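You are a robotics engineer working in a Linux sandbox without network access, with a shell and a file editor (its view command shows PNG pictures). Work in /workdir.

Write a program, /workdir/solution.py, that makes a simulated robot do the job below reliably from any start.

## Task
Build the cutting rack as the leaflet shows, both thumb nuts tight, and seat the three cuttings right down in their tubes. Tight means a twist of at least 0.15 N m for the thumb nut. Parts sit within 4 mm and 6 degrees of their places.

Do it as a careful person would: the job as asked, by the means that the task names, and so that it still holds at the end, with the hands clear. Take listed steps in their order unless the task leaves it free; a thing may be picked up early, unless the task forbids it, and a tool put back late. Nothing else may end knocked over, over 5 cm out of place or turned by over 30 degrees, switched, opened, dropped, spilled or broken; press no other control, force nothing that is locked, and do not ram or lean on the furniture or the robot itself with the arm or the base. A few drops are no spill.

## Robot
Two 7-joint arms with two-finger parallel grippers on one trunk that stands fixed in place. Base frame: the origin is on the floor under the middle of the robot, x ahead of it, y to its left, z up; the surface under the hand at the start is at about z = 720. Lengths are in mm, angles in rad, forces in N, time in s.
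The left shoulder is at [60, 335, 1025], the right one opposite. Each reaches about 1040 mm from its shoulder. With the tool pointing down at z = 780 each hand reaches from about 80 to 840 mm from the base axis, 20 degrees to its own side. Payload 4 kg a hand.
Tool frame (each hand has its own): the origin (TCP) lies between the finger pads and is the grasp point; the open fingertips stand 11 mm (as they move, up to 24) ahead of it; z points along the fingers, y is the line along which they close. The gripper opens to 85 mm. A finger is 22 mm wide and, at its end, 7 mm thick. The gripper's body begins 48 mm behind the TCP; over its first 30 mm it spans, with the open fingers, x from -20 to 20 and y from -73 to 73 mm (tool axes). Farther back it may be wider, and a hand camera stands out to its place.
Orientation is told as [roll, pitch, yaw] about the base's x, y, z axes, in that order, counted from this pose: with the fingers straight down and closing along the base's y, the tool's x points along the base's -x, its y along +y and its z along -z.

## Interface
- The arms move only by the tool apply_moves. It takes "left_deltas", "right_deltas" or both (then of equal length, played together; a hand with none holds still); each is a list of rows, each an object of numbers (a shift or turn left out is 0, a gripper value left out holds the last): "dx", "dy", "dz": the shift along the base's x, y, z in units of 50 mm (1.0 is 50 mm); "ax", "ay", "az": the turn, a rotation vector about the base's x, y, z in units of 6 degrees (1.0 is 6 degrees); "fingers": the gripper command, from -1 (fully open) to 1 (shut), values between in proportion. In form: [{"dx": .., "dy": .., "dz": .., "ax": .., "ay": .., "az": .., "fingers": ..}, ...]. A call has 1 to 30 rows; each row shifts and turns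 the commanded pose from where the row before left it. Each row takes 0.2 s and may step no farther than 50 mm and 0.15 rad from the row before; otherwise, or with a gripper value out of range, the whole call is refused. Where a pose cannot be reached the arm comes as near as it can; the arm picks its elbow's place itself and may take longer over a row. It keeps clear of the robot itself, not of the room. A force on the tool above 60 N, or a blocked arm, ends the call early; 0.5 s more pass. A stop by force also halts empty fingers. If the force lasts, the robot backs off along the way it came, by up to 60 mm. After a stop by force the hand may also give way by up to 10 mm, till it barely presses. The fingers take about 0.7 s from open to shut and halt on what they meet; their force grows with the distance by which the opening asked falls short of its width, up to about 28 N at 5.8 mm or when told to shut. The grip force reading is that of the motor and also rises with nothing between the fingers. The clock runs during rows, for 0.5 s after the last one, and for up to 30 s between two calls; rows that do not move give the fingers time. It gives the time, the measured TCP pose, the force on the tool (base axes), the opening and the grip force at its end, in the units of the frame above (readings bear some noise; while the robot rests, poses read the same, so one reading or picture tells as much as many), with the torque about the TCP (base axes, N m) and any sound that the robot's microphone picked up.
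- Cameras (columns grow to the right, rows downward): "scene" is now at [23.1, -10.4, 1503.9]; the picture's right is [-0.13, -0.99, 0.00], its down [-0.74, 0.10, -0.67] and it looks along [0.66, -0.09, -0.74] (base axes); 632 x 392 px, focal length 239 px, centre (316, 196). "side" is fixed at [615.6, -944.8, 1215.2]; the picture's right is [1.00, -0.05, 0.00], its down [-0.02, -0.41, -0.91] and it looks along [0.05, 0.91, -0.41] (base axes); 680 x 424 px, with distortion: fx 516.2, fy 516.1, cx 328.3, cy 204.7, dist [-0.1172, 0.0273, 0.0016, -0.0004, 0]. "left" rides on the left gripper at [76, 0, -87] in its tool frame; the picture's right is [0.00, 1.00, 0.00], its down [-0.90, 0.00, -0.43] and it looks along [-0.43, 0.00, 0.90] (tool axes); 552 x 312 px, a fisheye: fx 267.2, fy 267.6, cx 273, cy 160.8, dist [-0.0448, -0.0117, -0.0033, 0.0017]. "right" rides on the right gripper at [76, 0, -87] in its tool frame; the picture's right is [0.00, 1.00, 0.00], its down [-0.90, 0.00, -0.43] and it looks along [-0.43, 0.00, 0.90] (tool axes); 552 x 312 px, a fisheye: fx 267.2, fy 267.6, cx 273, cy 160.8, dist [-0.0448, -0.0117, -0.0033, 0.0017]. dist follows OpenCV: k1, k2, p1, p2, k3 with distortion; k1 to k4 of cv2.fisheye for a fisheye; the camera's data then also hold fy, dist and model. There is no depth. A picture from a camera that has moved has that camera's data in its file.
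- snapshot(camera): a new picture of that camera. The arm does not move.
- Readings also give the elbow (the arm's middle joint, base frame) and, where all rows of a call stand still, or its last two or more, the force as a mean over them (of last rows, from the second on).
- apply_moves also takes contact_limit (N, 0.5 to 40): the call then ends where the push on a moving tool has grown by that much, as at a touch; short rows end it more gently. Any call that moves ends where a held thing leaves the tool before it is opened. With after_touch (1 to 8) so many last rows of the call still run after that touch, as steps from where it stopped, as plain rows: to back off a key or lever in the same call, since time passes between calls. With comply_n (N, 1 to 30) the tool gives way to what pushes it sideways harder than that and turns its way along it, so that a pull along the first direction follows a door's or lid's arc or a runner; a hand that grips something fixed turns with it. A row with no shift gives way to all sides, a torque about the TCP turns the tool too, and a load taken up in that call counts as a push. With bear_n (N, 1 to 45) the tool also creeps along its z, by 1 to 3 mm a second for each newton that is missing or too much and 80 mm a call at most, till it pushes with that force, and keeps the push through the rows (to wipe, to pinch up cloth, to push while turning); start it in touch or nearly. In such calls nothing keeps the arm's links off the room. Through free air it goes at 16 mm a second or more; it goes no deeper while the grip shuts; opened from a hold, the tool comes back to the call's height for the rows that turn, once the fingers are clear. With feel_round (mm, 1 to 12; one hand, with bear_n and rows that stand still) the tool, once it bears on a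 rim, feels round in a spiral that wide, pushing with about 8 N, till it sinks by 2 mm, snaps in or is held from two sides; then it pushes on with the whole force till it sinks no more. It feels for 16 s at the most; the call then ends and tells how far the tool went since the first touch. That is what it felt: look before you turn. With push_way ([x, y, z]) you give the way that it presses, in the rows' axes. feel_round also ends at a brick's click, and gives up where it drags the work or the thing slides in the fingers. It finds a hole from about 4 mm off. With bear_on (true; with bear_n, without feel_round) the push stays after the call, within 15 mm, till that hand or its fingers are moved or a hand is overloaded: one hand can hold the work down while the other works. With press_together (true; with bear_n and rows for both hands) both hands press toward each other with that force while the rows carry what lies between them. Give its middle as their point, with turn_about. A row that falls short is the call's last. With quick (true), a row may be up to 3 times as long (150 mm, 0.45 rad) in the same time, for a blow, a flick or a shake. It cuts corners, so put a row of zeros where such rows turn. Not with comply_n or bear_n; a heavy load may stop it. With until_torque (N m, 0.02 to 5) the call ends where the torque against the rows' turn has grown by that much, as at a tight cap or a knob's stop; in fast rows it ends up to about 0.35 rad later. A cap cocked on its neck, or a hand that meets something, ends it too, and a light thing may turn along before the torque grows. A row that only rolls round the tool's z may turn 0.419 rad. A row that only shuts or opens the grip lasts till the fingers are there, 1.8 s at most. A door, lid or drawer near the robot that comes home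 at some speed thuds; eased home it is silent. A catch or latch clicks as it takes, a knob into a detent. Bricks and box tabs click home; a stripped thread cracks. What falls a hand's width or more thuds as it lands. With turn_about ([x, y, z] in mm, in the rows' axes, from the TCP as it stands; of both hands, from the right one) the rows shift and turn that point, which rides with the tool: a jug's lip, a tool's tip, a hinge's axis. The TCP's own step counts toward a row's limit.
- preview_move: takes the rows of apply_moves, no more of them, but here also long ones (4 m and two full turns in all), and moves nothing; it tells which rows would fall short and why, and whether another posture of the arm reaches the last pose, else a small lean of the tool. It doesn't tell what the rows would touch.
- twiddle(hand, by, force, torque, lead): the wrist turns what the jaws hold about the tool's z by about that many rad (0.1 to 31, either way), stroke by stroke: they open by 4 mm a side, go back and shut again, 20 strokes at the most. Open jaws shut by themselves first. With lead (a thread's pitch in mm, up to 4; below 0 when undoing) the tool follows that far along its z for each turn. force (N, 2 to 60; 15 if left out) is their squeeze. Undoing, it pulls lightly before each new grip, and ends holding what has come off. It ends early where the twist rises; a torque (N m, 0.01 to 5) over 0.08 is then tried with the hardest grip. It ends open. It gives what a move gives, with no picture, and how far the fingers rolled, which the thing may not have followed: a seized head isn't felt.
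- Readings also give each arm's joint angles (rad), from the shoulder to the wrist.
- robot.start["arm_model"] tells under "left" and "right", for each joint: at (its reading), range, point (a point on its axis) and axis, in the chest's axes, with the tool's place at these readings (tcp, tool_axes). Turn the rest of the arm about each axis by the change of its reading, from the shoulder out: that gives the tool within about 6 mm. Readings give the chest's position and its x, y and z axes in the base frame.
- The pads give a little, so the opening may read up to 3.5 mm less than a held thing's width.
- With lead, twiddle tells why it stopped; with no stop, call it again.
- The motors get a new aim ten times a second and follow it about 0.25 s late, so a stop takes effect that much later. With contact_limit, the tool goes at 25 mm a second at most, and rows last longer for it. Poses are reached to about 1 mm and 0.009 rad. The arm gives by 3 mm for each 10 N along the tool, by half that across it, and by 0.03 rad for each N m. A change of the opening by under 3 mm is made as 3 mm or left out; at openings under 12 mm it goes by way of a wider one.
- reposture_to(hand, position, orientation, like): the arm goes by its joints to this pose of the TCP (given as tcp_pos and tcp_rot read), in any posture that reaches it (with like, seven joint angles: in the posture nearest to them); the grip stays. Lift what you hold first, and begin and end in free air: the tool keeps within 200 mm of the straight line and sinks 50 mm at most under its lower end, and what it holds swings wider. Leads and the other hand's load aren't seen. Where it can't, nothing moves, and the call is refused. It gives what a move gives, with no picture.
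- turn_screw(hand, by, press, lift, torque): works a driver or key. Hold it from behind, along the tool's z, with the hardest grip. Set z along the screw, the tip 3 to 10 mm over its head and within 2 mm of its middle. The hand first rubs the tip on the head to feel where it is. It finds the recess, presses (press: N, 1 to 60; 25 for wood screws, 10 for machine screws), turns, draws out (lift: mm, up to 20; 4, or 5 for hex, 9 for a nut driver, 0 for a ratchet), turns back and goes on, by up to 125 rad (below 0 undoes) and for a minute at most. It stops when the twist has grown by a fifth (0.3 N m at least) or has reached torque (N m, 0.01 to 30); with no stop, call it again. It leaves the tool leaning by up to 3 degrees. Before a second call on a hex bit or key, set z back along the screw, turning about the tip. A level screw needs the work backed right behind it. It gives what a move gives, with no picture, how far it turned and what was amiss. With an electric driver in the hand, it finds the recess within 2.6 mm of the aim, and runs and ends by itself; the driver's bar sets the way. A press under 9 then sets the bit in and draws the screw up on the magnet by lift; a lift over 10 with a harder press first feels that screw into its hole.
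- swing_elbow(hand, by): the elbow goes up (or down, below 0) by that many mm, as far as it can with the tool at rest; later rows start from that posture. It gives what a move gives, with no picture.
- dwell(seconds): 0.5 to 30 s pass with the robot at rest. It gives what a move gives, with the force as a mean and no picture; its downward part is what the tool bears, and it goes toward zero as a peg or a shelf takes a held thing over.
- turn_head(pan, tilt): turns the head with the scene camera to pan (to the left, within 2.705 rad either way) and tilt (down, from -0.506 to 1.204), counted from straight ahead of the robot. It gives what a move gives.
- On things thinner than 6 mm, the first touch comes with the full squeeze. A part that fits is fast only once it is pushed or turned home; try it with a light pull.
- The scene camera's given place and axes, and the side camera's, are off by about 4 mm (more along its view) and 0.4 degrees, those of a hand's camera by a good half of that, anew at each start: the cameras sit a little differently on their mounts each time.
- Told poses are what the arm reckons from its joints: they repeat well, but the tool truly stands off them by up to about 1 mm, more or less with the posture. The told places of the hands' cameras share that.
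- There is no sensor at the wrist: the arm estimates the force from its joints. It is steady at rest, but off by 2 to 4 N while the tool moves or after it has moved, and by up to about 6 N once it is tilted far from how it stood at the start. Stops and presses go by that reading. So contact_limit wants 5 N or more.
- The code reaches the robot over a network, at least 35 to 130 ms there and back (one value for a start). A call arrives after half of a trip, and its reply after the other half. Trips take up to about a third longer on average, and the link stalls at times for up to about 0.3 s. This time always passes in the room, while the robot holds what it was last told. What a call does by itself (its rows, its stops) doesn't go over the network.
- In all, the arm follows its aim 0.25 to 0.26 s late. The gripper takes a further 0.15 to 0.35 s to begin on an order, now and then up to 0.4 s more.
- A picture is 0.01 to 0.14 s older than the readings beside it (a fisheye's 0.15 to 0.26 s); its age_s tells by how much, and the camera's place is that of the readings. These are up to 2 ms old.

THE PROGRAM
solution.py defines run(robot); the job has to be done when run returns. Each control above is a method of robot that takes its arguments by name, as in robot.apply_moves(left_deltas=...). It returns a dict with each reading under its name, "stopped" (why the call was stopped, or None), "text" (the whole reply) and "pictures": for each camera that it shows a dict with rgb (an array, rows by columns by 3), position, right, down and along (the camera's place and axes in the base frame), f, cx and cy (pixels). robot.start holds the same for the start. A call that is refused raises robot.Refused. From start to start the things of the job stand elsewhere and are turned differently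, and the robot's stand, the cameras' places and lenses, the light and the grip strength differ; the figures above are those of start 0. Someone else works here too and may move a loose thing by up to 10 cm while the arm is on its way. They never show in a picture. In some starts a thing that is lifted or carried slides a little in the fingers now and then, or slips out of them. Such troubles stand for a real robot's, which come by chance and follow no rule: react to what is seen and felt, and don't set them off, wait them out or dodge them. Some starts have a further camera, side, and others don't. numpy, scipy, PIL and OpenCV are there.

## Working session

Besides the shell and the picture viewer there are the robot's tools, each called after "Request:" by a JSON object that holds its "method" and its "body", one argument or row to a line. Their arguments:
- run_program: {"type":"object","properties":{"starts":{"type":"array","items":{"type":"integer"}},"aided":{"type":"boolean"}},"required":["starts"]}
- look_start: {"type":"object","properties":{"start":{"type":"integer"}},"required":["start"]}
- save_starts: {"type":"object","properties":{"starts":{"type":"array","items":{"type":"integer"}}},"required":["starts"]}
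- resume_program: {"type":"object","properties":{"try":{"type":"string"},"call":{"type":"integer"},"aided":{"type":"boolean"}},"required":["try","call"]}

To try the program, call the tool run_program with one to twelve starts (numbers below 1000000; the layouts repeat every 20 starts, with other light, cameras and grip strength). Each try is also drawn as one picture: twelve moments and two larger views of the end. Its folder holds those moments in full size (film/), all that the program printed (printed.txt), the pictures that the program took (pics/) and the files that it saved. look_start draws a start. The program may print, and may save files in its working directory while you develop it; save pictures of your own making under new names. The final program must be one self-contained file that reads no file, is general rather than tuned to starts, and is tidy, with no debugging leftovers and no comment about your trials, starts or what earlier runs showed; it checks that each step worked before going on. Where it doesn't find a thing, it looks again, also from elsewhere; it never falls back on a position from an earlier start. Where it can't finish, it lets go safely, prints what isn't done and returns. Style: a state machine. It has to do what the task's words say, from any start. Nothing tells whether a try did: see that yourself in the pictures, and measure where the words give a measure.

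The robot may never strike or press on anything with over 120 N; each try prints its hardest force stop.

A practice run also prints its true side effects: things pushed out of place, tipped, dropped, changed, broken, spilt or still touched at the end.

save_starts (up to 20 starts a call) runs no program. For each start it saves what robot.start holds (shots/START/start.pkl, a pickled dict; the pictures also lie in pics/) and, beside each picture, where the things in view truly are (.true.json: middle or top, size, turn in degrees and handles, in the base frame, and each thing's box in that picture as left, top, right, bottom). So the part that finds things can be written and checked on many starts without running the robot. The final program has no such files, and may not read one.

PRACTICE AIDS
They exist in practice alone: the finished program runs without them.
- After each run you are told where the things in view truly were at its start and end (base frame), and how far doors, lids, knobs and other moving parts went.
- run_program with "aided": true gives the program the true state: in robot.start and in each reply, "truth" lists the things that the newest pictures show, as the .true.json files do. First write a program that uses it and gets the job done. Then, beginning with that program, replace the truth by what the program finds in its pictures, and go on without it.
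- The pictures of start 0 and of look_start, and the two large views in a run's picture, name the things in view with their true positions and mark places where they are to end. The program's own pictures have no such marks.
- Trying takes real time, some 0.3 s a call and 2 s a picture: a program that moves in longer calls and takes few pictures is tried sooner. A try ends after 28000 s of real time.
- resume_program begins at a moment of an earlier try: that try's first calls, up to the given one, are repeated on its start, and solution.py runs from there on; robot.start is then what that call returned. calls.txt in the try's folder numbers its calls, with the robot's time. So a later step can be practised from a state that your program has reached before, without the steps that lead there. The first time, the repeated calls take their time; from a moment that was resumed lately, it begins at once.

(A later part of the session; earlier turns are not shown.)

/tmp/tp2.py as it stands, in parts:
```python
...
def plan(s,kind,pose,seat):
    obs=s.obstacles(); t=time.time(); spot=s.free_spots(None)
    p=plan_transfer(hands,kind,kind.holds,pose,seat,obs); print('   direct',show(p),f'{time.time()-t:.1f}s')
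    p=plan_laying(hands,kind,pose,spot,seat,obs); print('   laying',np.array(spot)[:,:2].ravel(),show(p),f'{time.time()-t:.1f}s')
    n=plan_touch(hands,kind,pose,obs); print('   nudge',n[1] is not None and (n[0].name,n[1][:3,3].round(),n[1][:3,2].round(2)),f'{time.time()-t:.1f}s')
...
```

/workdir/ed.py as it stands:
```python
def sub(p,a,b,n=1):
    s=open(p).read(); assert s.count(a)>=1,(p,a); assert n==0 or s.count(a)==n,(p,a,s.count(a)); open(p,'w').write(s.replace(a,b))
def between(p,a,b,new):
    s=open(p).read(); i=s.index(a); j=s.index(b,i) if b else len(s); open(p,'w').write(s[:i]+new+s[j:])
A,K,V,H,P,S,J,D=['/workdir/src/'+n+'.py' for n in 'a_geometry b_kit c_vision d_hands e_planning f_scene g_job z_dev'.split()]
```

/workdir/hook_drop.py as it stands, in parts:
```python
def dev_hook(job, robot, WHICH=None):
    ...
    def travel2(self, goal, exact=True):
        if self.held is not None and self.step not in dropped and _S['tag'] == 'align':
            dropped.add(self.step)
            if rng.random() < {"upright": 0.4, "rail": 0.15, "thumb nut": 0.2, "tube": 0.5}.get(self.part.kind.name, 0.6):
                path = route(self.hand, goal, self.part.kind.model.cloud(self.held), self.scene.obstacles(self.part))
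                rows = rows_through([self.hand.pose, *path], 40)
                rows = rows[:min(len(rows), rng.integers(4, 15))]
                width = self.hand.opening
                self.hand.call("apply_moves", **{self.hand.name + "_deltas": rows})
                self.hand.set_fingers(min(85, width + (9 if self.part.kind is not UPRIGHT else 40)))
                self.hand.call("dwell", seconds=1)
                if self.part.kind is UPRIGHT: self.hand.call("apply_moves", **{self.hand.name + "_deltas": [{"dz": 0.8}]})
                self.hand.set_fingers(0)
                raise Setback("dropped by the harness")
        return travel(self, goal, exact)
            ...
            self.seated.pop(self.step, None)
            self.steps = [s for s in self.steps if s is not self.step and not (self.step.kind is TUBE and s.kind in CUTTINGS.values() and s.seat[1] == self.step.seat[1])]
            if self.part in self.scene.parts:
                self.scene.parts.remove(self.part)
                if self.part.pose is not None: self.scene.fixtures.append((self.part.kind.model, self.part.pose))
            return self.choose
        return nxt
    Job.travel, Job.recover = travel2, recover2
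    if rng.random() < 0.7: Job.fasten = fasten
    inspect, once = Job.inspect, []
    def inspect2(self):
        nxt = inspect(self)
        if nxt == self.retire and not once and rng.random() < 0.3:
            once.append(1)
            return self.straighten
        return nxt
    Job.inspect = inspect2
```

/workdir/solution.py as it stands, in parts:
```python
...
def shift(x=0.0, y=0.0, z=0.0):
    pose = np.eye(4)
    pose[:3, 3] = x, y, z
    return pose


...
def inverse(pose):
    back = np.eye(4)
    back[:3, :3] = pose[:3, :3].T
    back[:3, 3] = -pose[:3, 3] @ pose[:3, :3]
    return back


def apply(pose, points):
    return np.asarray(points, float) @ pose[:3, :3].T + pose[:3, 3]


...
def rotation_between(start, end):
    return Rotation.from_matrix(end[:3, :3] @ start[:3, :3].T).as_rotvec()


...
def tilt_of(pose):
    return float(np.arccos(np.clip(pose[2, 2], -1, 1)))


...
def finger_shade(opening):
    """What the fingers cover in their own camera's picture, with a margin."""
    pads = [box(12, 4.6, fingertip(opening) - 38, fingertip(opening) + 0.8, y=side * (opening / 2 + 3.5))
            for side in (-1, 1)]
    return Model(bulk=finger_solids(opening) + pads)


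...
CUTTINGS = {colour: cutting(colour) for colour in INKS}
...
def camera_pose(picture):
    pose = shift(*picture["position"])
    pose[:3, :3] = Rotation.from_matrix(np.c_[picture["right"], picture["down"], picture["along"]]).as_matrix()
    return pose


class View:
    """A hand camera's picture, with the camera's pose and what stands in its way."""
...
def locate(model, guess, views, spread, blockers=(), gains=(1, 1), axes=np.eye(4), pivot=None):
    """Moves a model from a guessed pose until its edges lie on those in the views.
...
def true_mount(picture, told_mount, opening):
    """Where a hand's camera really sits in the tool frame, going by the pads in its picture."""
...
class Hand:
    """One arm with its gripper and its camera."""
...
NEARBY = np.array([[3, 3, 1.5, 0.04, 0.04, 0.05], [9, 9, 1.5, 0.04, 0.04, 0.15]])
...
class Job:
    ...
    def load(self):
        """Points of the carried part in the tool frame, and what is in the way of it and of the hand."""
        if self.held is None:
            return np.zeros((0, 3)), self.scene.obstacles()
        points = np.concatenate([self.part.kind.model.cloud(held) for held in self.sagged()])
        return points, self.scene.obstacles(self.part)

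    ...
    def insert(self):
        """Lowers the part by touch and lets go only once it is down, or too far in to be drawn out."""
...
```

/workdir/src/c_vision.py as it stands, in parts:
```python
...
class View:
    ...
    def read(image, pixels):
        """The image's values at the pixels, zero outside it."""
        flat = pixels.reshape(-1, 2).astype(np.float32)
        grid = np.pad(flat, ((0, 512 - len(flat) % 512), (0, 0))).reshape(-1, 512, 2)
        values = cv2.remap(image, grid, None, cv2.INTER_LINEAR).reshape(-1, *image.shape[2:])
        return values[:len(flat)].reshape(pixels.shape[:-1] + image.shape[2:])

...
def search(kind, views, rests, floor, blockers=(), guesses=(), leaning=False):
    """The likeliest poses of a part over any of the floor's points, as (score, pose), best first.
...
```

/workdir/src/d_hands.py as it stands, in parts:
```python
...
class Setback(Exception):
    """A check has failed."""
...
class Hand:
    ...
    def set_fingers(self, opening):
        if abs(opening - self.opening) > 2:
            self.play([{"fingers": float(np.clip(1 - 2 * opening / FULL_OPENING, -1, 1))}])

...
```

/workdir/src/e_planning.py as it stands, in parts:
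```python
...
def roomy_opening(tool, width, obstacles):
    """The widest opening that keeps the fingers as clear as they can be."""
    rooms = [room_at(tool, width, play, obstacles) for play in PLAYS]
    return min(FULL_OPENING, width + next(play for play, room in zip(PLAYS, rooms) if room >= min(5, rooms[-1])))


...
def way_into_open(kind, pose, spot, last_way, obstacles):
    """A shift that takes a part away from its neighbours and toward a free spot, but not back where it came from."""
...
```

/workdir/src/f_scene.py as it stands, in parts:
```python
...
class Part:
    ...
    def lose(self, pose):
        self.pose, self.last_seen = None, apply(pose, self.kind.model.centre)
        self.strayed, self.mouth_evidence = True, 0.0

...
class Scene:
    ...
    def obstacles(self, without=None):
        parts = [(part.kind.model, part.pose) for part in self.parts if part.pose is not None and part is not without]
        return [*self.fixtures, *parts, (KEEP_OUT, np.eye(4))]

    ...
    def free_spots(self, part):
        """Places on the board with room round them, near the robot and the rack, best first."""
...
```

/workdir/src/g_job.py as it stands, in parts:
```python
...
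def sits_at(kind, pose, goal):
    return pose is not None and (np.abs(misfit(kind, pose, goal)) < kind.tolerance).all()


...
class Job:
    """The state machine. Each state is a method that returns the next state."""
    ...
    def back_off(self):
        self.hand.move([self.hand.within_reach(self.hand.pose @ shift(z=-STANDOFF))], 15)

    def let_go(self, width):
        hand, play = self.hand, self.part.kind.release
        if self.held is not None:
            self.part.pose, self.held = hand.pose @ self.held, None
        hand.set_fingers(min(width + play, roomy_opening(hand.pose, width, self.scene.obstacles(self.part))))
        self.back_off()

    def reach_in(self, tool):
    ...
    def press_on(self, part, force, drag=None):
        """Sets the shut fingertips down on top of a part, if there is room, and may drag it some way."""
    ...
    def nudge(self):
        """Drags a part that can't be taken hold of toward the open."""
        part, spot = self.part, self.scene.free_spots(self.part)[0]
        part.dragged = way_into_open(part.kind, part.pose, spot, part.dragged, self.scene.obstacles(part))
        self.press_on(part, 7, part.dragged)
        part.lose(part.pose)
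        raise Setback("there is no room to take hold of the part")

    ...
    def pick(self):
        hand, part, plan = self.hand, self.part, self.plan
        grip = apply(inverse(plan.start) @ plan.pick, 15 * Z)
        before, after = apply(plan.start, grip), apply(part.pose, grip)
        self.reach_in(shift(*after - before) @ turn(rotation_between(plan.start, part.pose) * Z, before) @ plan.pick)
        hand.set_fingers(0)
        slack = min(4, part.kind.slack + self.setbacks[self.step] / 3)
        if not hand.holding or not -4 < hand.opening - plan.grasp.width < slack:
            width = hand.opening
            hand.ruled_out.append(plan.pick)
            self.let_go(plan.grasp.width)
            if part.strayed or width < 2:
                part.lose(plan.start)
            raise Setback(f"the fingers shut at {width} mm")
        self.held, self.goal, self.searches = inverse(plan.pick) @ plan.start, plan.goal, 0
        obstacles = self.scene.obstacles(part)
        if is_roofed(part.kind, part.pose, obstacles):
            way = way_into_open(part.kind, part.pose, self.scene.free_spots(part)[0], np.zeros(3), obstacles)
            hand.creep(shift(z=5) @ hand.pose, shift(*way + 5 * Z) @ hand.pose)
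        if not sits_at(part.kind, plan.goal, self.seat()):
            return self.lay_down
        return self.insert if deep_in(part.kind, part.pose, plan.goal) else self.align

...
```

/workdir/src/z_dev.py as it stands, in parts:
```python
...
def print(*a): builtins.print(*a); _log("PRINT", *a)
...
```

View /tmp/v.png

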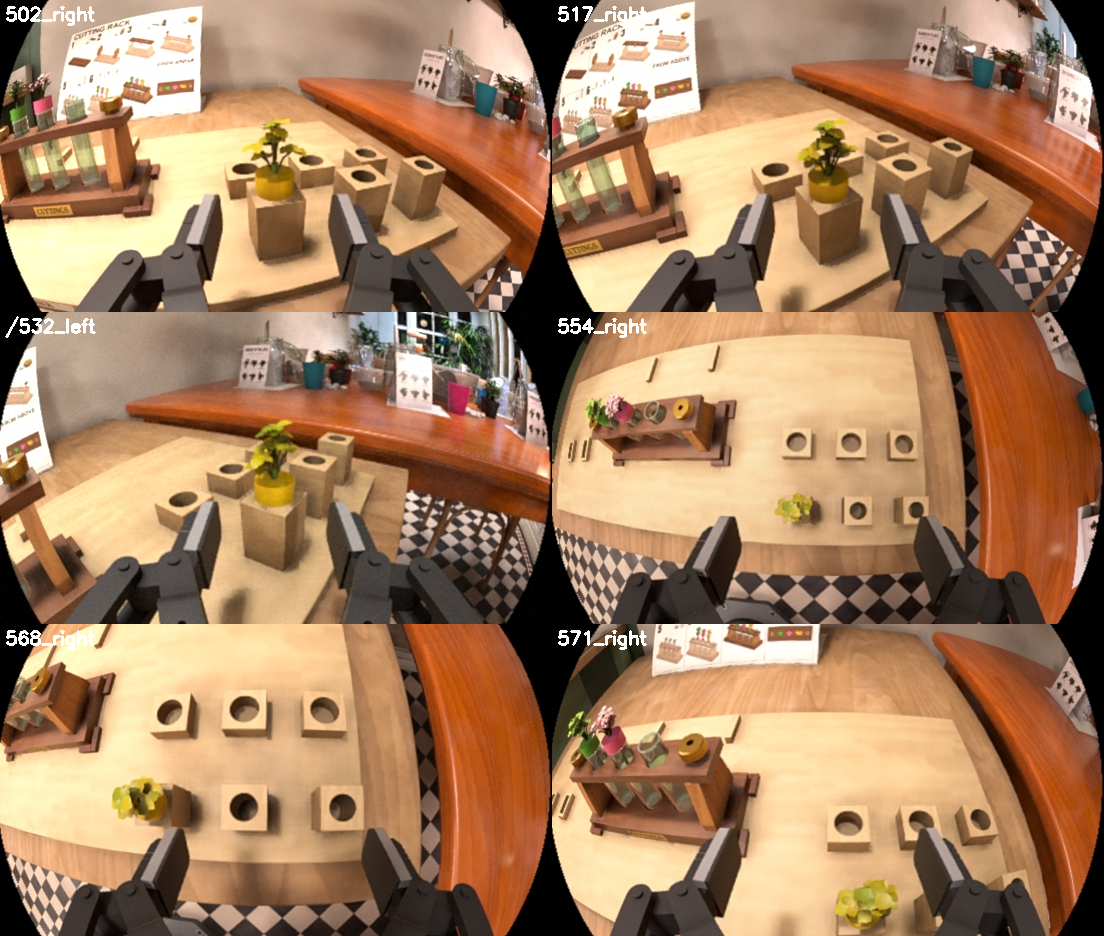

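```bash
cd /workdir; ls runs/046_start202/pics | head -8 | tr '\n' ' '; cat > /tmp/m2.py <<'E'
import sys,glob,json,cv2,numpy as np
sys.path.insert(0,'/workdir')
from solution import *
def pic(f):
    d=json.load(open(f[:-4]+'.json')); d['rgb']=cv2.imread(f)[...,::-1].copy(); return d
def views(run):
    fs=sorted(glob.glob(f'/workdir/runs/{run}/pics/*.png'))
    return {f.split('/')[-1][:-4]:f for f in fs}
def told():
    p=shift(76,0,-87); p[:3,:3]=Rotation.from_matrix(np.c_[[0,1,0],[-0.9,0,-0.43],[-0.43,0,0.9]]).as_matrix(); return p
if __name__=='__main__':
    import pickle
    st=pickle.load(open(glob.glob('/workdir/shots/*/start.pkl')[0],'rb'))
    class Rb: start=st
    T={n:Hand(Rb,n).told_mount for n in ('left','right')}
    print(T['right'].round(3))
    run=sys.argv[1]; V=views(run); M={}
    for n in T:
        best=(0,None)
        for k in [k for k in V if n in k][:5]:
            m,s=true_mount(pic(V[k]),T[n],85.2)
            print(k,round(s,2),(m-T[n])[:3,3].round(1),rotation_between(T[n],m).round(4))
            if s>max(best[0],0.5): best=(s,m)
            if best[0]>=0.8: break
        M[n]=best[1]
    for k,col,xy in [a.split(':') for a in sys.argv[2:]]:
        n=k.split('_')[1]; d=pic(V[k]); tool=camera_pose(d)@inverse(T[n])
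        v=View(d,tool@M[n],[(finger_shade(53),tool)]); kind=CUTTINGS[col]
        g=shift(*eval(xy),779)
        for sp in NEARBY:
            p,s=locate(kind.model,g,[v],sp,[(kind.holder,g@shift(z=-47))],kind.gains)
            print(k,col,p[:3,3].round(1),round(tilt_of(p),3),round(s,2),'tool',tool[:3,3].round(1),tool[:3,2].round(2),'tip z at grasp',round(apply(tool,(45+24)*Z)[2],1))
E
python3 /tmp/m2.py 046_start202 447_right:green:613,-364 476_right:pink:613,-433 502_right:yellow:613,-295 517_right:yellow:608,-293 532_left:yellow:608,-293 584_right:yellow:608,-293
```

```text
000_left.json 000_left.png 000_right.json 000_right.png 000_scene.json 000_scene.png 000_side.json 000_side.png [[ 2.0000e-03 -9.0300e-01 -4.3100e-01  7.5601e+01]
 [ 1.0000e+00  2.0000e-03 -1.0000e-03  4.2500e-01]
 [ 2.0000e-03 -4.3100e-01  9.0300e-01 -8.7899e+01]
 [ 0.0000e+00  0.0000e+00  0.0000e+00  1.0000e+00]]
000_left 0.89 [-0.8 -0.6  1. ] [-0.0013 -0.0003 -0.0012]
000_right 0.88 [ 1.5 -1.7  2.3] [-0.0008 -0.001   0.0005]
447_right green [ 614.3 -362.7  779.8] 0.006 0.8 tool [ 554.5 -378.2  795.1] [ 0.97  0.25 -0.  ] tip z at grasp 794.9
447_right green [ 614.6 -362.7  779.7] 0.004 0.79 tool [ 554.5 -378.2  795.1] [ 0.97  0.25 -0.  ] tip z at grasp 794.9
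476_right pink [ 614.4 -431.7  779.4] 0.011 0.76 tool [ 553.8 -448.5  796.6] [ 0.96  0.26 -0.05] tip z at grasp 793.1
476_right pink [ 614.6 -431.6  779.2] 0.008 0.76 tool [ 553.8 -448.5  796.6] [ 0.96  0.26 -0.05] tip z at grasp 793.1
502_right yellow [ 614.7 -294.5  779.8] 0.01 0.81 tool [ 554.5 -278.1  794.6] [ 0.96 -0.27  0.  ] tip z at grasp 794.7
502_right yellow [ 614.9 -294.5  779.7] 0.007 0.82 tool [ 554.5 -278.1  794.6] [ 0.96 -0.27  0.  ] tip z at grasp 794.7
517_right yellow [ 609.7 -292.1  780. ] 0.014 0.84 tool [ 561.  -262.2  796.7] [ 0.85 -0.52 -0.06] tip z at grasp 792.8
517_right yellow [ 609.8 -292.2  779.9] 0.013 0.84 tool [ 561.  -262.2  796.7] [ 0.85 -0.52 -0.06] tip z at grasp 792.8
532_left yellow [ 608.5 -292.2  778.6] 0.016 0.8 tool [ 579.  -238.2  791.3] [ 0.48 -0.88 -0.  ] tip z at grasp 791.0
532_left yellow [ 608.5 -292.1  778.7] 0.014 0.8 tool [ 579.  -238.2  791.3] [ 0.48 -0.88 -0.  ] tip z at grasp 791.0
584_right yellow [ 608.6 -291.2  780. ] 0.01 0.76 tool [ 554.2 -321.1  795.7] [ 0.88  0.48 -0.03] tip z at grasp 793.3
584_right yellow [ 608.7 -291.1  779.9] 0.01 0.76 tool [ 554.2 -321.1  795.7] [ 0.88  0.48 -0.03] tip z at grasp 793.3
```

```bash
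cd /workdir; sed -n 398,444p runs/046_start202/calls.txt | cut -c1-60 | tr '\n' ';'; echo; sed -n 452,460p runs/046_start202/calls.txt; ls runs/046_start202/pics | sed -n '/^47/,/^56/p' | grep png | tr '\n' ' '; cat mk.sh; sed -n 1,116p src/z_dev.py | head -70
```

```text
398 1166.3 s snapshot;399 1167.4 s apply_moves;400 1170.6 s apply_moves;401 1172.0 s apply_moves;402 1172.2 s preview_move;403 1173.8 s apply_moves;404 1175.4 s apply_moves;405 1177.2 s apply_moves;406 1178.8 s apply_moves;407 1179.6 s apply_moves;408 1179.8 s snapshot;409 1181.3 s apply_moves;410 1186.3 s apply_moves;411 1186.4 s snapshot;412 1187.9 s apply_moves;413 1189.3 s apply_moves;414 1189.5 s snapshot;415 1191.4 s apply_moves;416 1193.1 s apply_moves;417 1194.3 s apply_moves;418 1197.7 s reposture_to;419 1197.8 s preview_move;420 1199.3 s apply_moves;421 1199.4 s preview_move;422 1201.2 s apply_moves;423 1202.8 s apply_moves;424 1204.5 s apply_moves;425 1205.7 s apply_moves;426 1205.8 s snapshot;427 1206.9 s apply_moves;428 1210.1 s apply_moves;429 1211.6 s apply_moves;430 1211.7 s preview_move;431 1214.1 s apply_moves;432 1215.7 s apply_moves;433 1217.3 s apply_moves;434 1218.9 s apply_moves;435 1219.1 s snapshot;436 1220.5 s apply_moves;437 1225.8 s apply_moves;438 1225.9 s snapshot;439 1227.0 s apply_moves;440 1228.4 s apply_moves;441 1228.5 s snapshot;442 1231.5 s apply_moves;443 1233.1 s apply_moves;444 1234.1 s apply_moves;
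452 1243.8 s snapshot
453 1244.9 s apply_moves
454 1248.1 s apply_moves
455 1250.0 s apply_moves
456 1251.2 s apply_moves
457 1253.1 s apply_moves
458 1254.7 s apply_moves
459 1256.2 s apply_moves
460 1258.0 s reposture_to
476_right.png 485_right.png 488_right.png 491_right.png 502_right.png 517_right.png 532_left.png 554_right.png 557_right.png #!/bin/bash
# mk.sh [dev [hook]] : builds solution.py
cd /workdir
if [ "$1" = dev ]; then cat src/[a-y]*.py src/z_dev.py $2 > solution.py; else cat src/[a-y]*.py > solution.py; fi
python3 -c "import ast;ast.parse(open('solution.py').read())" && wc -l solution.py


# ---- practice harness (not part of the final program)
import pickle, time, traceback, builtins
np.set_printoptions(precision=1, suppress=True, linewidth=200)
_LOG = open("log.txt", "w")
_S = dict(t=0.0, truth=None, views=[], tag="", job=None)
def _log(*a): builtins.print(f"{_S['t']:6.1f}", *a, file=_LOG, flush=True)
def print(*a): builtins.print(*a); _log("PRINT", *a)
def _fmt(T): return "None" if T is None else f"{T[:3,3]} rot {np.degrees(Rotation.from_matrix(T[:3,:3]).as_rotvec())}"
_NAMES = {"base": "rack base", "rack": "rack base", "upright": "upright", "rail": "rail", "thumb nut": "nut", "tube": "rooting", "green cutting": "ivy", "pink cutting": "nerve", "yellow cutting": "peper"}
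def _true(kind, pose):
    if not _S["truth"] or pose is None: return ""
    c = apply(pose, kind.model.centre)
    ts = [t for t in _S["truth"] if _NAMES[kind.name] in t["name"]]
    if not ts: return "TRUE none"
    t = min(ts, key=lambda t: norm(np.array(t["centre"]) - c))
    return f"TRUE {t['centre']} err {c - t['centre']} yaw {t['yaw']} tilt {t['tilt']}"
_call = Hand.call
def _call2(self, control, **kw):
    t = time.time(); r = _call(self, control, **kw); _S["t"] = r["time"]
    if r.get("truth"): _S["truth"] = r["truth"]
    rows = kw.get(self.name + "_deltas")
    extra = {k: v for k, v in kw.items() if not k.endswith("_deltas") and k not in ("like", "hand")}
    notes = [l[:110] for l in r["text"].split("\n") if "out of reach" in l or "went since" in l or "rolled" in l or "sound" in l or "heard" in l]
    _log("   ", self.name[0], control[:7], len(rows or []), extra or "", "->", self.pose[:3, 3], f"f{np.round(self.pose[:3,2]*100).astype(int)} y{yaw_of(self.pose):.2f} j{np.round(self.joints,1)} e{np.round(r[self.name+'_elbow']).astype(int)} w{self.opening} F", r[self.name + "_contact_force"], (r["stopped"] or "")[:140], *notes)
    return r
Hand.call = _call2
_tighten = Hand.tighten
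def _tighten2(self, tool):
    seen = []
    sf = Hand.set_fingers
    def spy(s, o):
        b = s.torque; sf(s, o)
        if o > 0: seen.append(round(float((s.torque - b) @ tool[:3, 2]), 2))
    Hand.set_fingers = spy
    try: return _tighten(self, tool)
    finally: Hand.set_fingers = sf; _log("      TWISTS", seen)
Hand.tighten = _tighten2
_follow = Hand.follow
def _follow2(self, poses, stride, **o):
    s = _follow(self, poses, stride, **o)
    if 'contact_limit' not in o and (norm((self.pose - poses[-1])[:3, 3]) > 3 or norm(rotation_between(self.pose, poses[-1])) > 0.03): _log("      MISS", (self.pose - poses[-1])[:3, 3], np.degrees(rotation_between(poses[-1], self.pose)))
    return s
Hand.follow = _follow2
_reaches = Hand.reaches
def _reaches2(self, *goals):
    got = {}
    class Spy:
        def preview_move(s, **kw):
            got.update(robot.preview_move(**kw)); return got
    robot, self.robot = self.robot, Spy()
    try: ok = _reaches(self, *goals)
    finally: self.robot = robot
    if not ok: _log("      NOREACH", self.name[0], *[g[:3, 3] for g in goals], got["text"][:200].replace("\n", "|"))
    return ok
Hand.reaches = _reaches2
_look = Hand.look
def _look2(self):
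    got = {}
    class Spy:
        def snapshot(s, **kw):
            got.update(robot.snapshot(**kw)); return got
    robot, self.robot = self.robot, Spy()
    try: v = _look(self)
    finally: self.robot = robot
    if got.get("truth"): _S["truth"] = got["truth"]
    j = _S["job"]; p = dict(got["pictures"][self.name]); p["rgb"] = cv2.imencode(".png", np.asarray(p["rgb"]))[1]
    v.index = len(_S["views"])
    _S["views"].append(dict(tag=_S["tag"], step=j.step and j.step.name, hand=self.name, pic=p, cam=v.pose, tool=self.pose, opening=self.opening, truth=_S["truth"], t=_S["t"], held=j.held, base=j.scene.base,
```

Request:
{"method": "save_starts", "body": {
  "starts": [202]
}}

```text
shots/202: start.pkl, pics/000_scene.true.json, pics/000_right.true.json, pics/000_left.true.json, pics/000_side.true.json
```

```bash
cd /workdir; sed -i "s#glob.glob('/workdir/shots/\*/start.pkl')\[0\]#'/workdir/shots/202/start.pkl'#" /tmp/m2.py; python3 /tmp/m2.py 046_start202 447_right:green:613,-364 476_right:pink:613,-433 502_right:yellow:613,-295 517_right:yellow:608,-293 532_left:yellow:608,-293 584_right:yellow:608,-293; cat runs/046_start202/pics/502_right.json; echo; python3 - <<'E'
import json
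for t in json.load(open('/workdir/shots/202/pics/000_scene.true.json')): 
    if 'cutting' in t['name']: print(t)
E
```

```text
[[ 4.0000e-03 -9.0300e-01 -4.3000e-01  7.5424e+01]
 [ 1.0000e+00  3.0000e-03  3.0000e-03 -3.5100e-01]
 [-1.0000e-03 -4.3000e-01  9.0300e-01 -8.7951e+01]
 [ 0.0000e+00  0.0000e+00  0.0000e+00  1.0000e+00]]
000_left 0.89 [-1.2 -0.5  1.1] [-0.0004  0.0005 -0.0007]
000_right 0.88 [ 1.5 -1.2  2.3] [ 0.0002 -0.0005  0.001 ]
447_right green [ 614.4 -363.   779.9] 0.005 0.8 tool [ 554.6 -378.5  795.2] [ 0.97  0.26 -0.  ] tip z at grasp 794.9
447_right green [ 614.8 -362.9  779.7] 0.004 0.79 tool [ 554.6 -378.5  795.2] [ 0.97  0.26 -0.  ] tip z at grasp 794.9
476_right pink [ 614.5 -431.9  779.5] 0.011 0.76 tool [ 553.9 -448.8  796.7] [ 0.96  0.26 -0.05] tip z at grasp 793.2
476_right pink [ 614.7 -431.9  779.3] 0.01 0.76 tool [ 553.9 -448.8  796.7] [ 0.96  0.26 -0.05] tip z at grasp 793.2
502_right yellow [ 614.7 -294.8  779.9] 0.009 0.81 tool [ 554.4 -278.5  794.7] [ 0.96 -0.27  0.  ] tip z at grasp 794.7
502_right yellow [ 614.9 -294.9  779.8] 0.007 0.82 tool [ 554.4 -278.5  794.7] [ 0.96 -0.27  0.  ] tip z at grasp 794.7
517_right yellow [ 609.6 -292.4  780.1] 0.014 0.84 tool [ 560.8 -262.5  796.8] [ 0.86 -0.51 -0.06] tip z at grasp 792.8
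517_right yellow [ 609.7 -292.4  780. ] 0.013 0.84 tool [ 560.8 -262.5  796.8] [ 0.86 -0.51 -0.06] tip z at grasp 792.8
532_left yellow [ 608.6 -292.3  778.3] 0.018 0.8 tool [ 579.1 -238.3  791. ] [ 0.48 -0.88 -0.  ] tip z at grasp 790.8
532_left yellow [ 608.6 -292.2  778.4] 0.018 0.79 tool [ 579.1 -238.3  791. ] [ 0.48 -0.88 -0.  ] tip z at grasp 790.8
584_right yellow [ 608.8 -291.4  780.1] 0.01 0.76 tool [ 554.3 -321.4  795.8] [ 0.87  0.48 -0.03] tip z at grasp 793.4
584_right yellow [ 609.  -291.3  779.9] 0.009 0.76 tool [ 554.3 -321.4  795.8] [ 0.87  0.48 -0.03] tip z at grasp 793.4
{"position": [469.7, -254.8, 870.1], "right": [-0.2707, -0.9627, -0.0019], "down": [-0.4131, 0.1179, -0.9031], "along": [0.8695, -0.2437, -0.4297], "f": 267.2, "cx": 273.0, "cy": 160.8, "fy": 267.6, "dist": [-0.0448, -0.0117, -0.0033, 0.0017], "model": "fisheye", "age_s": 0.176}Traceback (most recent call last):
  File "<stdin>", line 3, in <module>
TypeError: string indices must be integers, not 'str'
```

```bash
cd /workdir; grep -H "cutting: the fingers shut" runs/0[2-4]*/printed.txt | sed 's#runs/##; s#/printed.txt##; s#the fingers shut at##' | tr '\n' ';' | cut -c1-3000; echo; ls runs/04[0-5]*/log.txt | wc -l; grep -n "pick" runs/044_start130/log.txt | tail -5
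```

```text
030_start25:yellow cutting:  33.1 mm;035_start22:yellow cutting:  30.8 mm;035_start22:yellow cutting:  31.2 mm;035_start22:yellow cutting:  31.2 mm;035_start22:yellow cutting:  31.6 mm;035_start32:yellow cutting:  30.8 mm;035_start32:yellow cutting:  32.0 mm;035_start32:yellow cutting:  31.1 mm;035_start32:yellow cutting:  31.1 mm;035_start32:yellow cutting:  30.8 mm;035_start32:yellow cutting:  31.1 mm;035_start32:yellow cutting:  30.8 mm;040_start21:yellow cutting:  31.2 mm;040_start21:yellow cutting:  26.5 mm;040_start24:yellow cutting:  25.9 mm;040_start25:yellow cutting:  25.9 mm;040_start25:yellow cutting:  31.1 mm;040_start25:yellow cutting:  30.8 mm;040_start26:yellow cutting:  26.1 mm;040_start26:yellow cutting:  37.0 mm;040_start26:yellow cutting:  30.7 mm;040_start28:yellow cutting:  30.8 mm;040_start28:yellow cutting:  31.1 mm;041_start28:yellow cutting:  30.8 mm;041_start28:yellow cutting:  31.1 mm;041_start28:yellow cutting:  30.8 mm;041_start28:yellow cutting:  31.7 mm;042_start102:yellow cutting:  33.6 mm;042_start102:yellow cutting:  26.0 mm;042_start103:yellow cutting:  25.5 mm;042_start103:yellow cutting:  33.7 mm;042_start105:green cutting:  25.6 mm;042_start107:yellow cutting:  33.6 mm;042_start107:yellow cutting:  25.9 mm;042_start108:yellow cutting:  33.1 mm;042_start111:yellow cutting:  33.6 mm;043_start121:green cutting:  25.5 mm;046_start202:yellow cutting:  30.9 mm;

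45
```

```bash
cd /workdir; for r in 040_start25 041_start28 035_start22; do echo == $r; grep -B7 "yellow cutting: the fingers shut" runs/$r/log.txt | grep -v "^--" | cut -c1-210 | grep "apply_m 1 \|PRINT\|sight\|contact" | head -12; done
```

```text
== 040_start25
1217.1     l apply_m 13 {'contact_limit': 7.0} -> [ 600.4 -284.   792.2] f[ 70 -71  -5] y2.35 j[ 0.9  1.4 -0.   1.5 -0.1 -1.2  0. ] e[ 330   17 1107] w52.4 F [-0.1, 1.0, 1.9] 
1219.0     l apply_m 1  -> [ 600.1 -284.2  792.3] f[ 69 -72  -5] y2.33 j[ 0.9  1.4 -0.   1.5 -0.1 -1.2  0. ] e[ 330   17 1106] w25.9 F [-0.6, 0.4, 2.1] 
1220.3     l apply_m 1  -> [ 600.1 -284.1  792.3] f[ 69 -72  -5] y2.33 j[ 0.9  1.4 -0.   1.5 -0.1 -1.2  0. ] e[ 330   17 1106] w53.3 F [-0.5, 0.4, 2.1] 
1221.9 PRINT yellow cutting: the fingers shut at 25.9 mm
1229.5     l apply_m 13 {'contact_limit': 7.0} -> [ 604.  -281.5  792.7] f[ 50 -87  -3] y2.08 j[ 0.8  1.4  0.1  1.4  0.3 -1.2 -0.2] e[ 362   46 1099] w53.3 F [1.6, 1.7, 2.5] 
1231.4     l apply_m 1  -> [ 605.6 -280.3  794. ] f[ 50 -87  -3] y2.09 j[ 0.8  1.4  0.1  1.4  0.3 -1.2 -0.2] e[ 362   47 1100] w31.1 F [2.7, 2.7, 4.5] 
1232.9     l apply_m 1  -> [ 604.1 -282.   793. ] f[ 50 -87  -3] y2.08 j[ 0.8  1.4  0.1  1.4  0.3 -1.2 -0.2] e[ 362   46 1099] w53.6 F [0.2, 0.6, 2.9] 
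1234.5 PRINT yellow cutting: the fingers shut at 31.1 mm
1269.9     r apply_m 13 {'contact_limit': 7.0} -> [ 598.4 -286.7  793.3] f[ 86 -51   0] y2.60 j[ 0.7  1.4  0.   2.  -1.2 -1.6 -0.2] e[ 389  -78 1098] w53.6 F [3.6, 1.9, 0.6] 
1271.8     r apply_m 1  -> [ 598.9 -285.   792.5] f[ 86 -51   0] y2.60 j[ 0.7  1.4  0.   2.  -1.2 -1.6 -0.3] e[ 389  -77 1096] w30.8 F [5.1, 2.3, 1.5] 
1273.1     r apply_m 1  -> [ 598.7 -287.1  792.7] f[ 86 -51   1] y2.60 j[ 0.7  1.4  0.   2.  -1.2 -1.6 -0.2] e[ 389  -77 1096] w53.6 F [3.9, -0.1, 0.5] 
1274.7 PRINT yellow cutting: the fingers shut at 30.8 mm
== 041_start28
 926.8     r apply_m 13 {'contact_limit': 7.0} -> [ 597.8 -285.9  794.2] f[ 86 -51  -5] y2.60 j[ 0.6  1.4 -0.   2.  -1.2 -1.7 -0.2] e[ 402 -102 1115] w53.3 F [1.1, 0.5, -1.0] 
 928.7     r apply_m 1  -> [ 598.4 -284.5  794.7] f[ 86 -51  -5] y2.60 j[ 0.6  1.4 -0.   2.  -1.2 -1.7 -0.2] e[ 402 -102 1115] w30.8 F [1.1, 4.0, -0.8] 
 929.9     r apply_m 1  -> [ 598.2 -285.7  794. ] f[ 86 -51  -5] y2.60 j[ 0.6  1.4 -0.   2.  -1.2 -1.7 -0.2] e[ 402 -102 1116] w53.3 F [1.0, 1.9, -0.8] 
 931.3 PRINT yellow cutting: the fingers shut at 30.8 mm
 967.0     l apply_m 13 {'contact_limit': 7.0} -> [ 600.9 -282.6  793.9] f[ 69 -72  -5] y2.33 j[ 0.9  1.4  0.   1.5 -0.1 -1.2  0. ] e[ 328   17 1110] w53.6 F [-4.5, 2.5, -2.1] 
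 968.6     l apply_m 1  -> [ 601.6 -282.1  794.5] f[ 70 -71  -5] y2.34 j[ 0.9  1.4  0.   1.5 -0.1 -1.2  0. ] e[ 328   17 1108] w31.1 F [-1.6, 3.2, -1.6] 
 969.8     l apply_m 1  -> [ 600.1 -283.1  794.6] f[ 70 -71  -5] y2.34 j[ 0.9  1.4  0.   1.5 -0.1 -1.2  0. ] e[ 328   16 1108] w53.6 F [-2.9, 1.0, -1.7] 
 971.2 PRINT yellow cutting: the fingers shut at 31.1 mm
 978.6     l apply_m 13 {'contact_limit': 7.0} -> [ 603.8 -281.3  793.2] f[ 48 -87  -2] y2.08 j[ 0.8  1.4  0.1  1.4  0.3 -1.3 -0.2] e[ 363   46 1094] w53.6 F [-1.4, 1.4, -1.3] 
 980.0     l apply_m 1  -> [ 605.8 -280.7  794.5] f[ 49 -87  -1] y2.09 j[ 0.8  1.4  0.1  1.4  0.3 -1.3 -0.2] e[ 363   46 1094] w30.8 F [-0.5, 2.2, -1.9] 
 981.2     l apply_m 1  -> [ 604.4 -281.8  793.2] f[ 49 -87  -1] y2.09 j[ 0.8  1.4  0.1  1.4  0.3 -1.3 -0.2] e[ 363   46 1093] w53.3 F [-1.8, 1.3, -1.4] 
 982.8 PRINT yellow cutting: the fingers shut at 30.8 mm
== 035_start22
1034.6     l apply_m 13 {'contact_limit': 7.0} -> [ 600.3 -281.2  792.5] f[ 70 -71  -6] y2.34 j[ 0.7 -0.3  0.  -1.2  0.3] w52.8 F [0.0, -1.3, 0.9] 
1036.0     l apply_m 1  -> [ 601.  -280.7  793.1] f[ 70 -71  -6] y2.35 j[ 0.7 -0.3  0.  -1.2  0.3] w30.8 F [1.3, -1.3, 0.8] 
1037.3     l apply_m 1  -> [ 599.8 -281.8  792.9] f[ 70 -71  -6] y2.34 j[ 0.7 -0.3  0.  -1.2  0.3] w53.2 F [1.7, -0.8, 1.0] 
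1038.9 PRINT yellow cutting: the fingers shut at 30.8 mm
1124.4     l apply_m 13 {'contact_limit': 7.0} -> [ 599.8 -282.9  793.7] f[ 70 -71  -6] y2.34 j[ 0.7 -0.3  0.  -1.2  0.3] w53.2 F [2.4, -0.4, 2.1] 
1126.2     l apply_m 1  -> [ 601.7 -280.6  794.2] f[ 70 -71  -6] y2.34 j[ 0.7 -0.3  0.  -1.2  0.3] w31.2 F [4.2, 1.4, 1.8] 
1127.6     l apply_m 1  -> [ 599.6 -282.5  794. ] f[ 70 -71  -6] y2.34 j[ 0.7 -0.3  0.  -1.2  0.3] w53.2 F [2.3, -0.5, 3.2] 
1129.1 PRINT yellow cutting: the fingers shut at 31.2 mm
1214.8     l apply_m 13 {'contact_limit': 7.0} -> [ 600.1 -282.3  793.5] f[ 70 -72  -6] y2.32 j[ 0.7 -0.3  0.  -1.2  0.3] w53.2 F [1.1, -0.7, 2.1] 
1216.8     l apply_m 1  -> [ 601.8 -280.4  793.6] f[ 70 -71  -6] y2.32 j[ 0.7 -0.3  0.  -1.2  0.3] w31.2 F [4.7, 1.9, 2.2] 
1218.1     l apply_m 1  -> [ 599.5 -282.3  793.7] f[ 70 -71  -6] y2.32 j[ 0.7 -0.3  0.  -1.2  0.3] w52.8 F [3.4, -1.7, 0.3] 
1219.7 PRINT yellow cutting: the fingers shut at 31.2 mm
```

```bash
cd /workdir; python3 - <<'E'
import glob,re
for f in sorted(glob.glob('runs/04[0-4]*/log.txt')):
    L=open(f).read().split('\n'); 
    step=None
    for i,l in enumerate(L):
        m=re.search(r'(yellow|green|pink) cutting',l)
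        if m and 'PRINT' not in l: step=m.group(1)
        if 'apply_m 1  ->' in l and 'contact_limit' in L[i-1] and step:
            m=re.search(r'-> \[ *([-\d.]+) +([-\d.]+) +([-\d.]+)\] f\[ *([-\d]+) +([-\d]+) +([-\d]+)\].* w([\d.]+) F (\[.*?\])',l)
            x,y,z,a,b,c,w=map(float,m.groups()[:7])
            if abs(c)<15 and 788<z<798 and x<620 and y<-260 and w<45 and step=='yellow': print(f[5:17],step,x,y,z,(a,b,c),'w',w,m.group(8))
E
```

```text
Traceback (most recent call last):
  File "<stdin>", line 10, in <module>
AttributeError: 'NoneType' object has no attribute 'groups'
```

```bash
cd /workdir; cat > /tmp/e2.py <<'E'
import sys; sys.path.insert(0,'/workdir')
from ed import *
sub(J,'''        hand.set_fingers(0)
        slack = min(4, part.kind.slack + self.setbacks[self.step] / 3)
        if not hand.holding or not -4 < hand.opening - plan.grasp.width < slack:
            width = hand.opening
            hand.ruled_out.append(plan.pick)
            self.let_go(plan.grasp.width)
            if part.strayed or width < 2:
                part.lose(plan.start)
            raise Setback(f"the fingers shut at {width} mm")
''','''        opening, slack = hand.opening, min(4, part.kind.slack + self.setbacks[self.step] / 3)
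        hand.set_fingers(0)
        if not hand.holding or not -4 < hand.opening - plan.grasp.width < slack:
            width, part.pose = hand.opening, plan.start
            hand.ruled_out.append(plan.pick)
            hand.set_fingers(opening)
            self.back_off()
            if part.strayed or width < 2:
                part.lose(plan.start)
            raise Setback(f"the fingers shut at {width} mm")
''')
sub(J,'''    def let_go(self, width):
        hand, play = self.hand, self.part.kind.release
        if self.held is not None:
            self.part.pose, self.held = hand.pose @ self.held, None
        hand.set_fingers(min(width + play, roomy_opening(hand.pose, width, self.scene.obstacles(self.part))))
        self.back_off()
''','''    def let_go(self, width):
        hand, play = self.hand, self.part.kind.release
        self.part.pose, self.held = hand.pose @ self.held, None
        hand.set_fingers(min(width + play, roomy_opening(hand.pose, width, self.scene.obstacles(self.part))))
        self.back_off()
''')
sub(J,'''        """Drags a part that can't be taken hold of toward the open."""
        part, spot = self.part, self.scene.free_spots(self.part)[0]
        part.dragged = way_into_open(part.kind, part.pose, spot, part.dragged, self.scene.obstacles(part))
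        self.press_on(part, 7, part.dragged)
''','''        """Drags a part that can't be taken hold of toward the open, unless it stands in its holder."""
        part, spot = self.part, self.scene.free_spots(self.part)[0]
        if not (part.kind.holder and sits_at(part.kind, part.home, part.pose)):
            part.dragged = way_into_open(part.kind, part.pose, spot, part.dragged, self.scene.obstacles(part))
            self.press_on(part, 7, part.dragged)
''')
E
python3 /tmp/e2.py; grep -n "let_go" src/g_job.py; cat > /tmp/h.py <<'E'
s=open('/workdir/hook_drop.py').read()
s=s.replace("if rng.random() < 0.7: Job.fasten = fasten","""if rng.random() < 0.9: Job.fasten = fasten
    plan_move, spoiled = Job.plan_move, [rng.random() < 0.5]
    def plan_move2(self):
        nxt = plan_move(self)
        if 'yellow' in self.step.name and spoiled[0] and self.plan:
            spoiled[0] = False
            self.plan.hand.ruled_out.append(self.plan.pick)
            nxt = plan_move(self)
        return nxt
    Job.plan_move = plan_move2""")
s=s.replace('{"upright": 0.4, "rail": 0.15, "thumb nut": 0.2, "tube": 0.5}.get(self.part.kind.name, 0.6)','{"upright": 0.3, "rail": 0.2, "thumb nut": 0.35, "tube": 0.35}.get(self.part.kind.name, 0.4)')
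open('/workdir/hook_drop2.py','w').write(s)
E
python3 /tmp/h.py; sed -n 70,116p src/z_dev.py | cut -c1-170
```

```text
138:    def let_go(self, width):
428:        self.let_go(max(hand.opening, self.plan.grasp.width))
483:        self.let_go(self.hand.opening)
543:        self.let_go(self.hand.opening)
    _S["views"].append(dict(tag=_S["tag"], step=j.step and j.step.name, hand=self.name, pic=p, cam=v.pose, tool=self.pose, opening=self.opening, truth=_S["truth"], t=_S["
        parts=[(q.kind.name, q.pose) for q in j.scene.parts], holders=[T for m, T in j.scene.fixtures], fits=[]))
    _log("    look", v.index, f"mount {self.mount_support:.2f}" if v.index < 6 else "")
    return v
Hand.look = _look2
_locate = locate
_Q = dict(on=False)
def locate(model, guess, views, spread, *a, **kw):
    pose, support = _locate(model, guess, views, spread, *a, **kw)
    if _Q["on"]:
        kind = next((k for k in SUPPLY if k.model is model), None)
        d = inverse(guess) @ pose
        _log("      fit", kind.name if kind else "rack", f"{support:.2f}", pose[:3, 3], "moved", (pose - guess)[:3, 3], np.degrees(rotation_between(guess, pose)), f"tilt 
        for v in views: _S["views"][v.index]["fits"].append((kind.name if kind else "rack", guess, pose, support, np.array(spread)))
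    return pose, support
def _loud(name):
    f = getattr(Job, name)
    def g(self, *a, **kw):
        _Q["on"] = True
        try: return f(self, *a, **kw)
        finally: _Q["on"] = False
    setattr(Job, name, g)
for _n in ("sight_part", "sight_base", "stud_offset"): _loud(_n)
_search = search
def search(kind, views, rests, *a, **kw):
    t = time.time(); f = _search(kind, views, rests, *a, **kw)
    _log("      search", kind.name, len(rests), f"{time.time()-t:.1f}s", "; ".join(f"{s:.2f} {np.round(apply(p, kind.model.centre)).astype(int)} t{np.degrees(tilt_of(p)):
    return f
def _state(name):
    f = getattr(Job, name)
    def g(self):
        _S["tag"] = name; _log(name.upper(), self.step.name if self.step else "")
        r = f(self)
        if name == "plan_move" and self.plan: _log("      plan", self.plan.hand.name, f"{self.plan.cost:.2f}", self.plan.pick[:3, 3], np.round(self.plan.pick[:3, 2] * 100
        if name == "read_leaflet": _log("      ", [s.name for s in self.steps[-3:]])
        return r
    setattr(Job, name, g)
for _n in "get_ready survey seek study nudge read_leaflet plan_move approach pick align reorient insert verify fasten lay_down put_back inspect straighten let_down retire
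def run(robot):
    job = _S["job"] = Job(robot); t = time.time()
    try:
        if "dev_hook" in globals(): dev_hook(job, robot)
        job.run()
    except Exception:
        print(traceback.format_exc())
    finally:
        pickle.dump(_S["views"], open("views.pkl", "wb")); _log("real", round(time.time() - t), "cpu", round(time.process_time()))
```

```bash
cd /workdir; ./mk.sh && python3 /tmp/lint.py && cp -r src old/src_047 && ./mk.sh dev hook_drop2.py
```

```text
1963 solution.py
unused ['_', '__init__']
undefined set()
1964 lines; >120: 0
2133 solution.py
```

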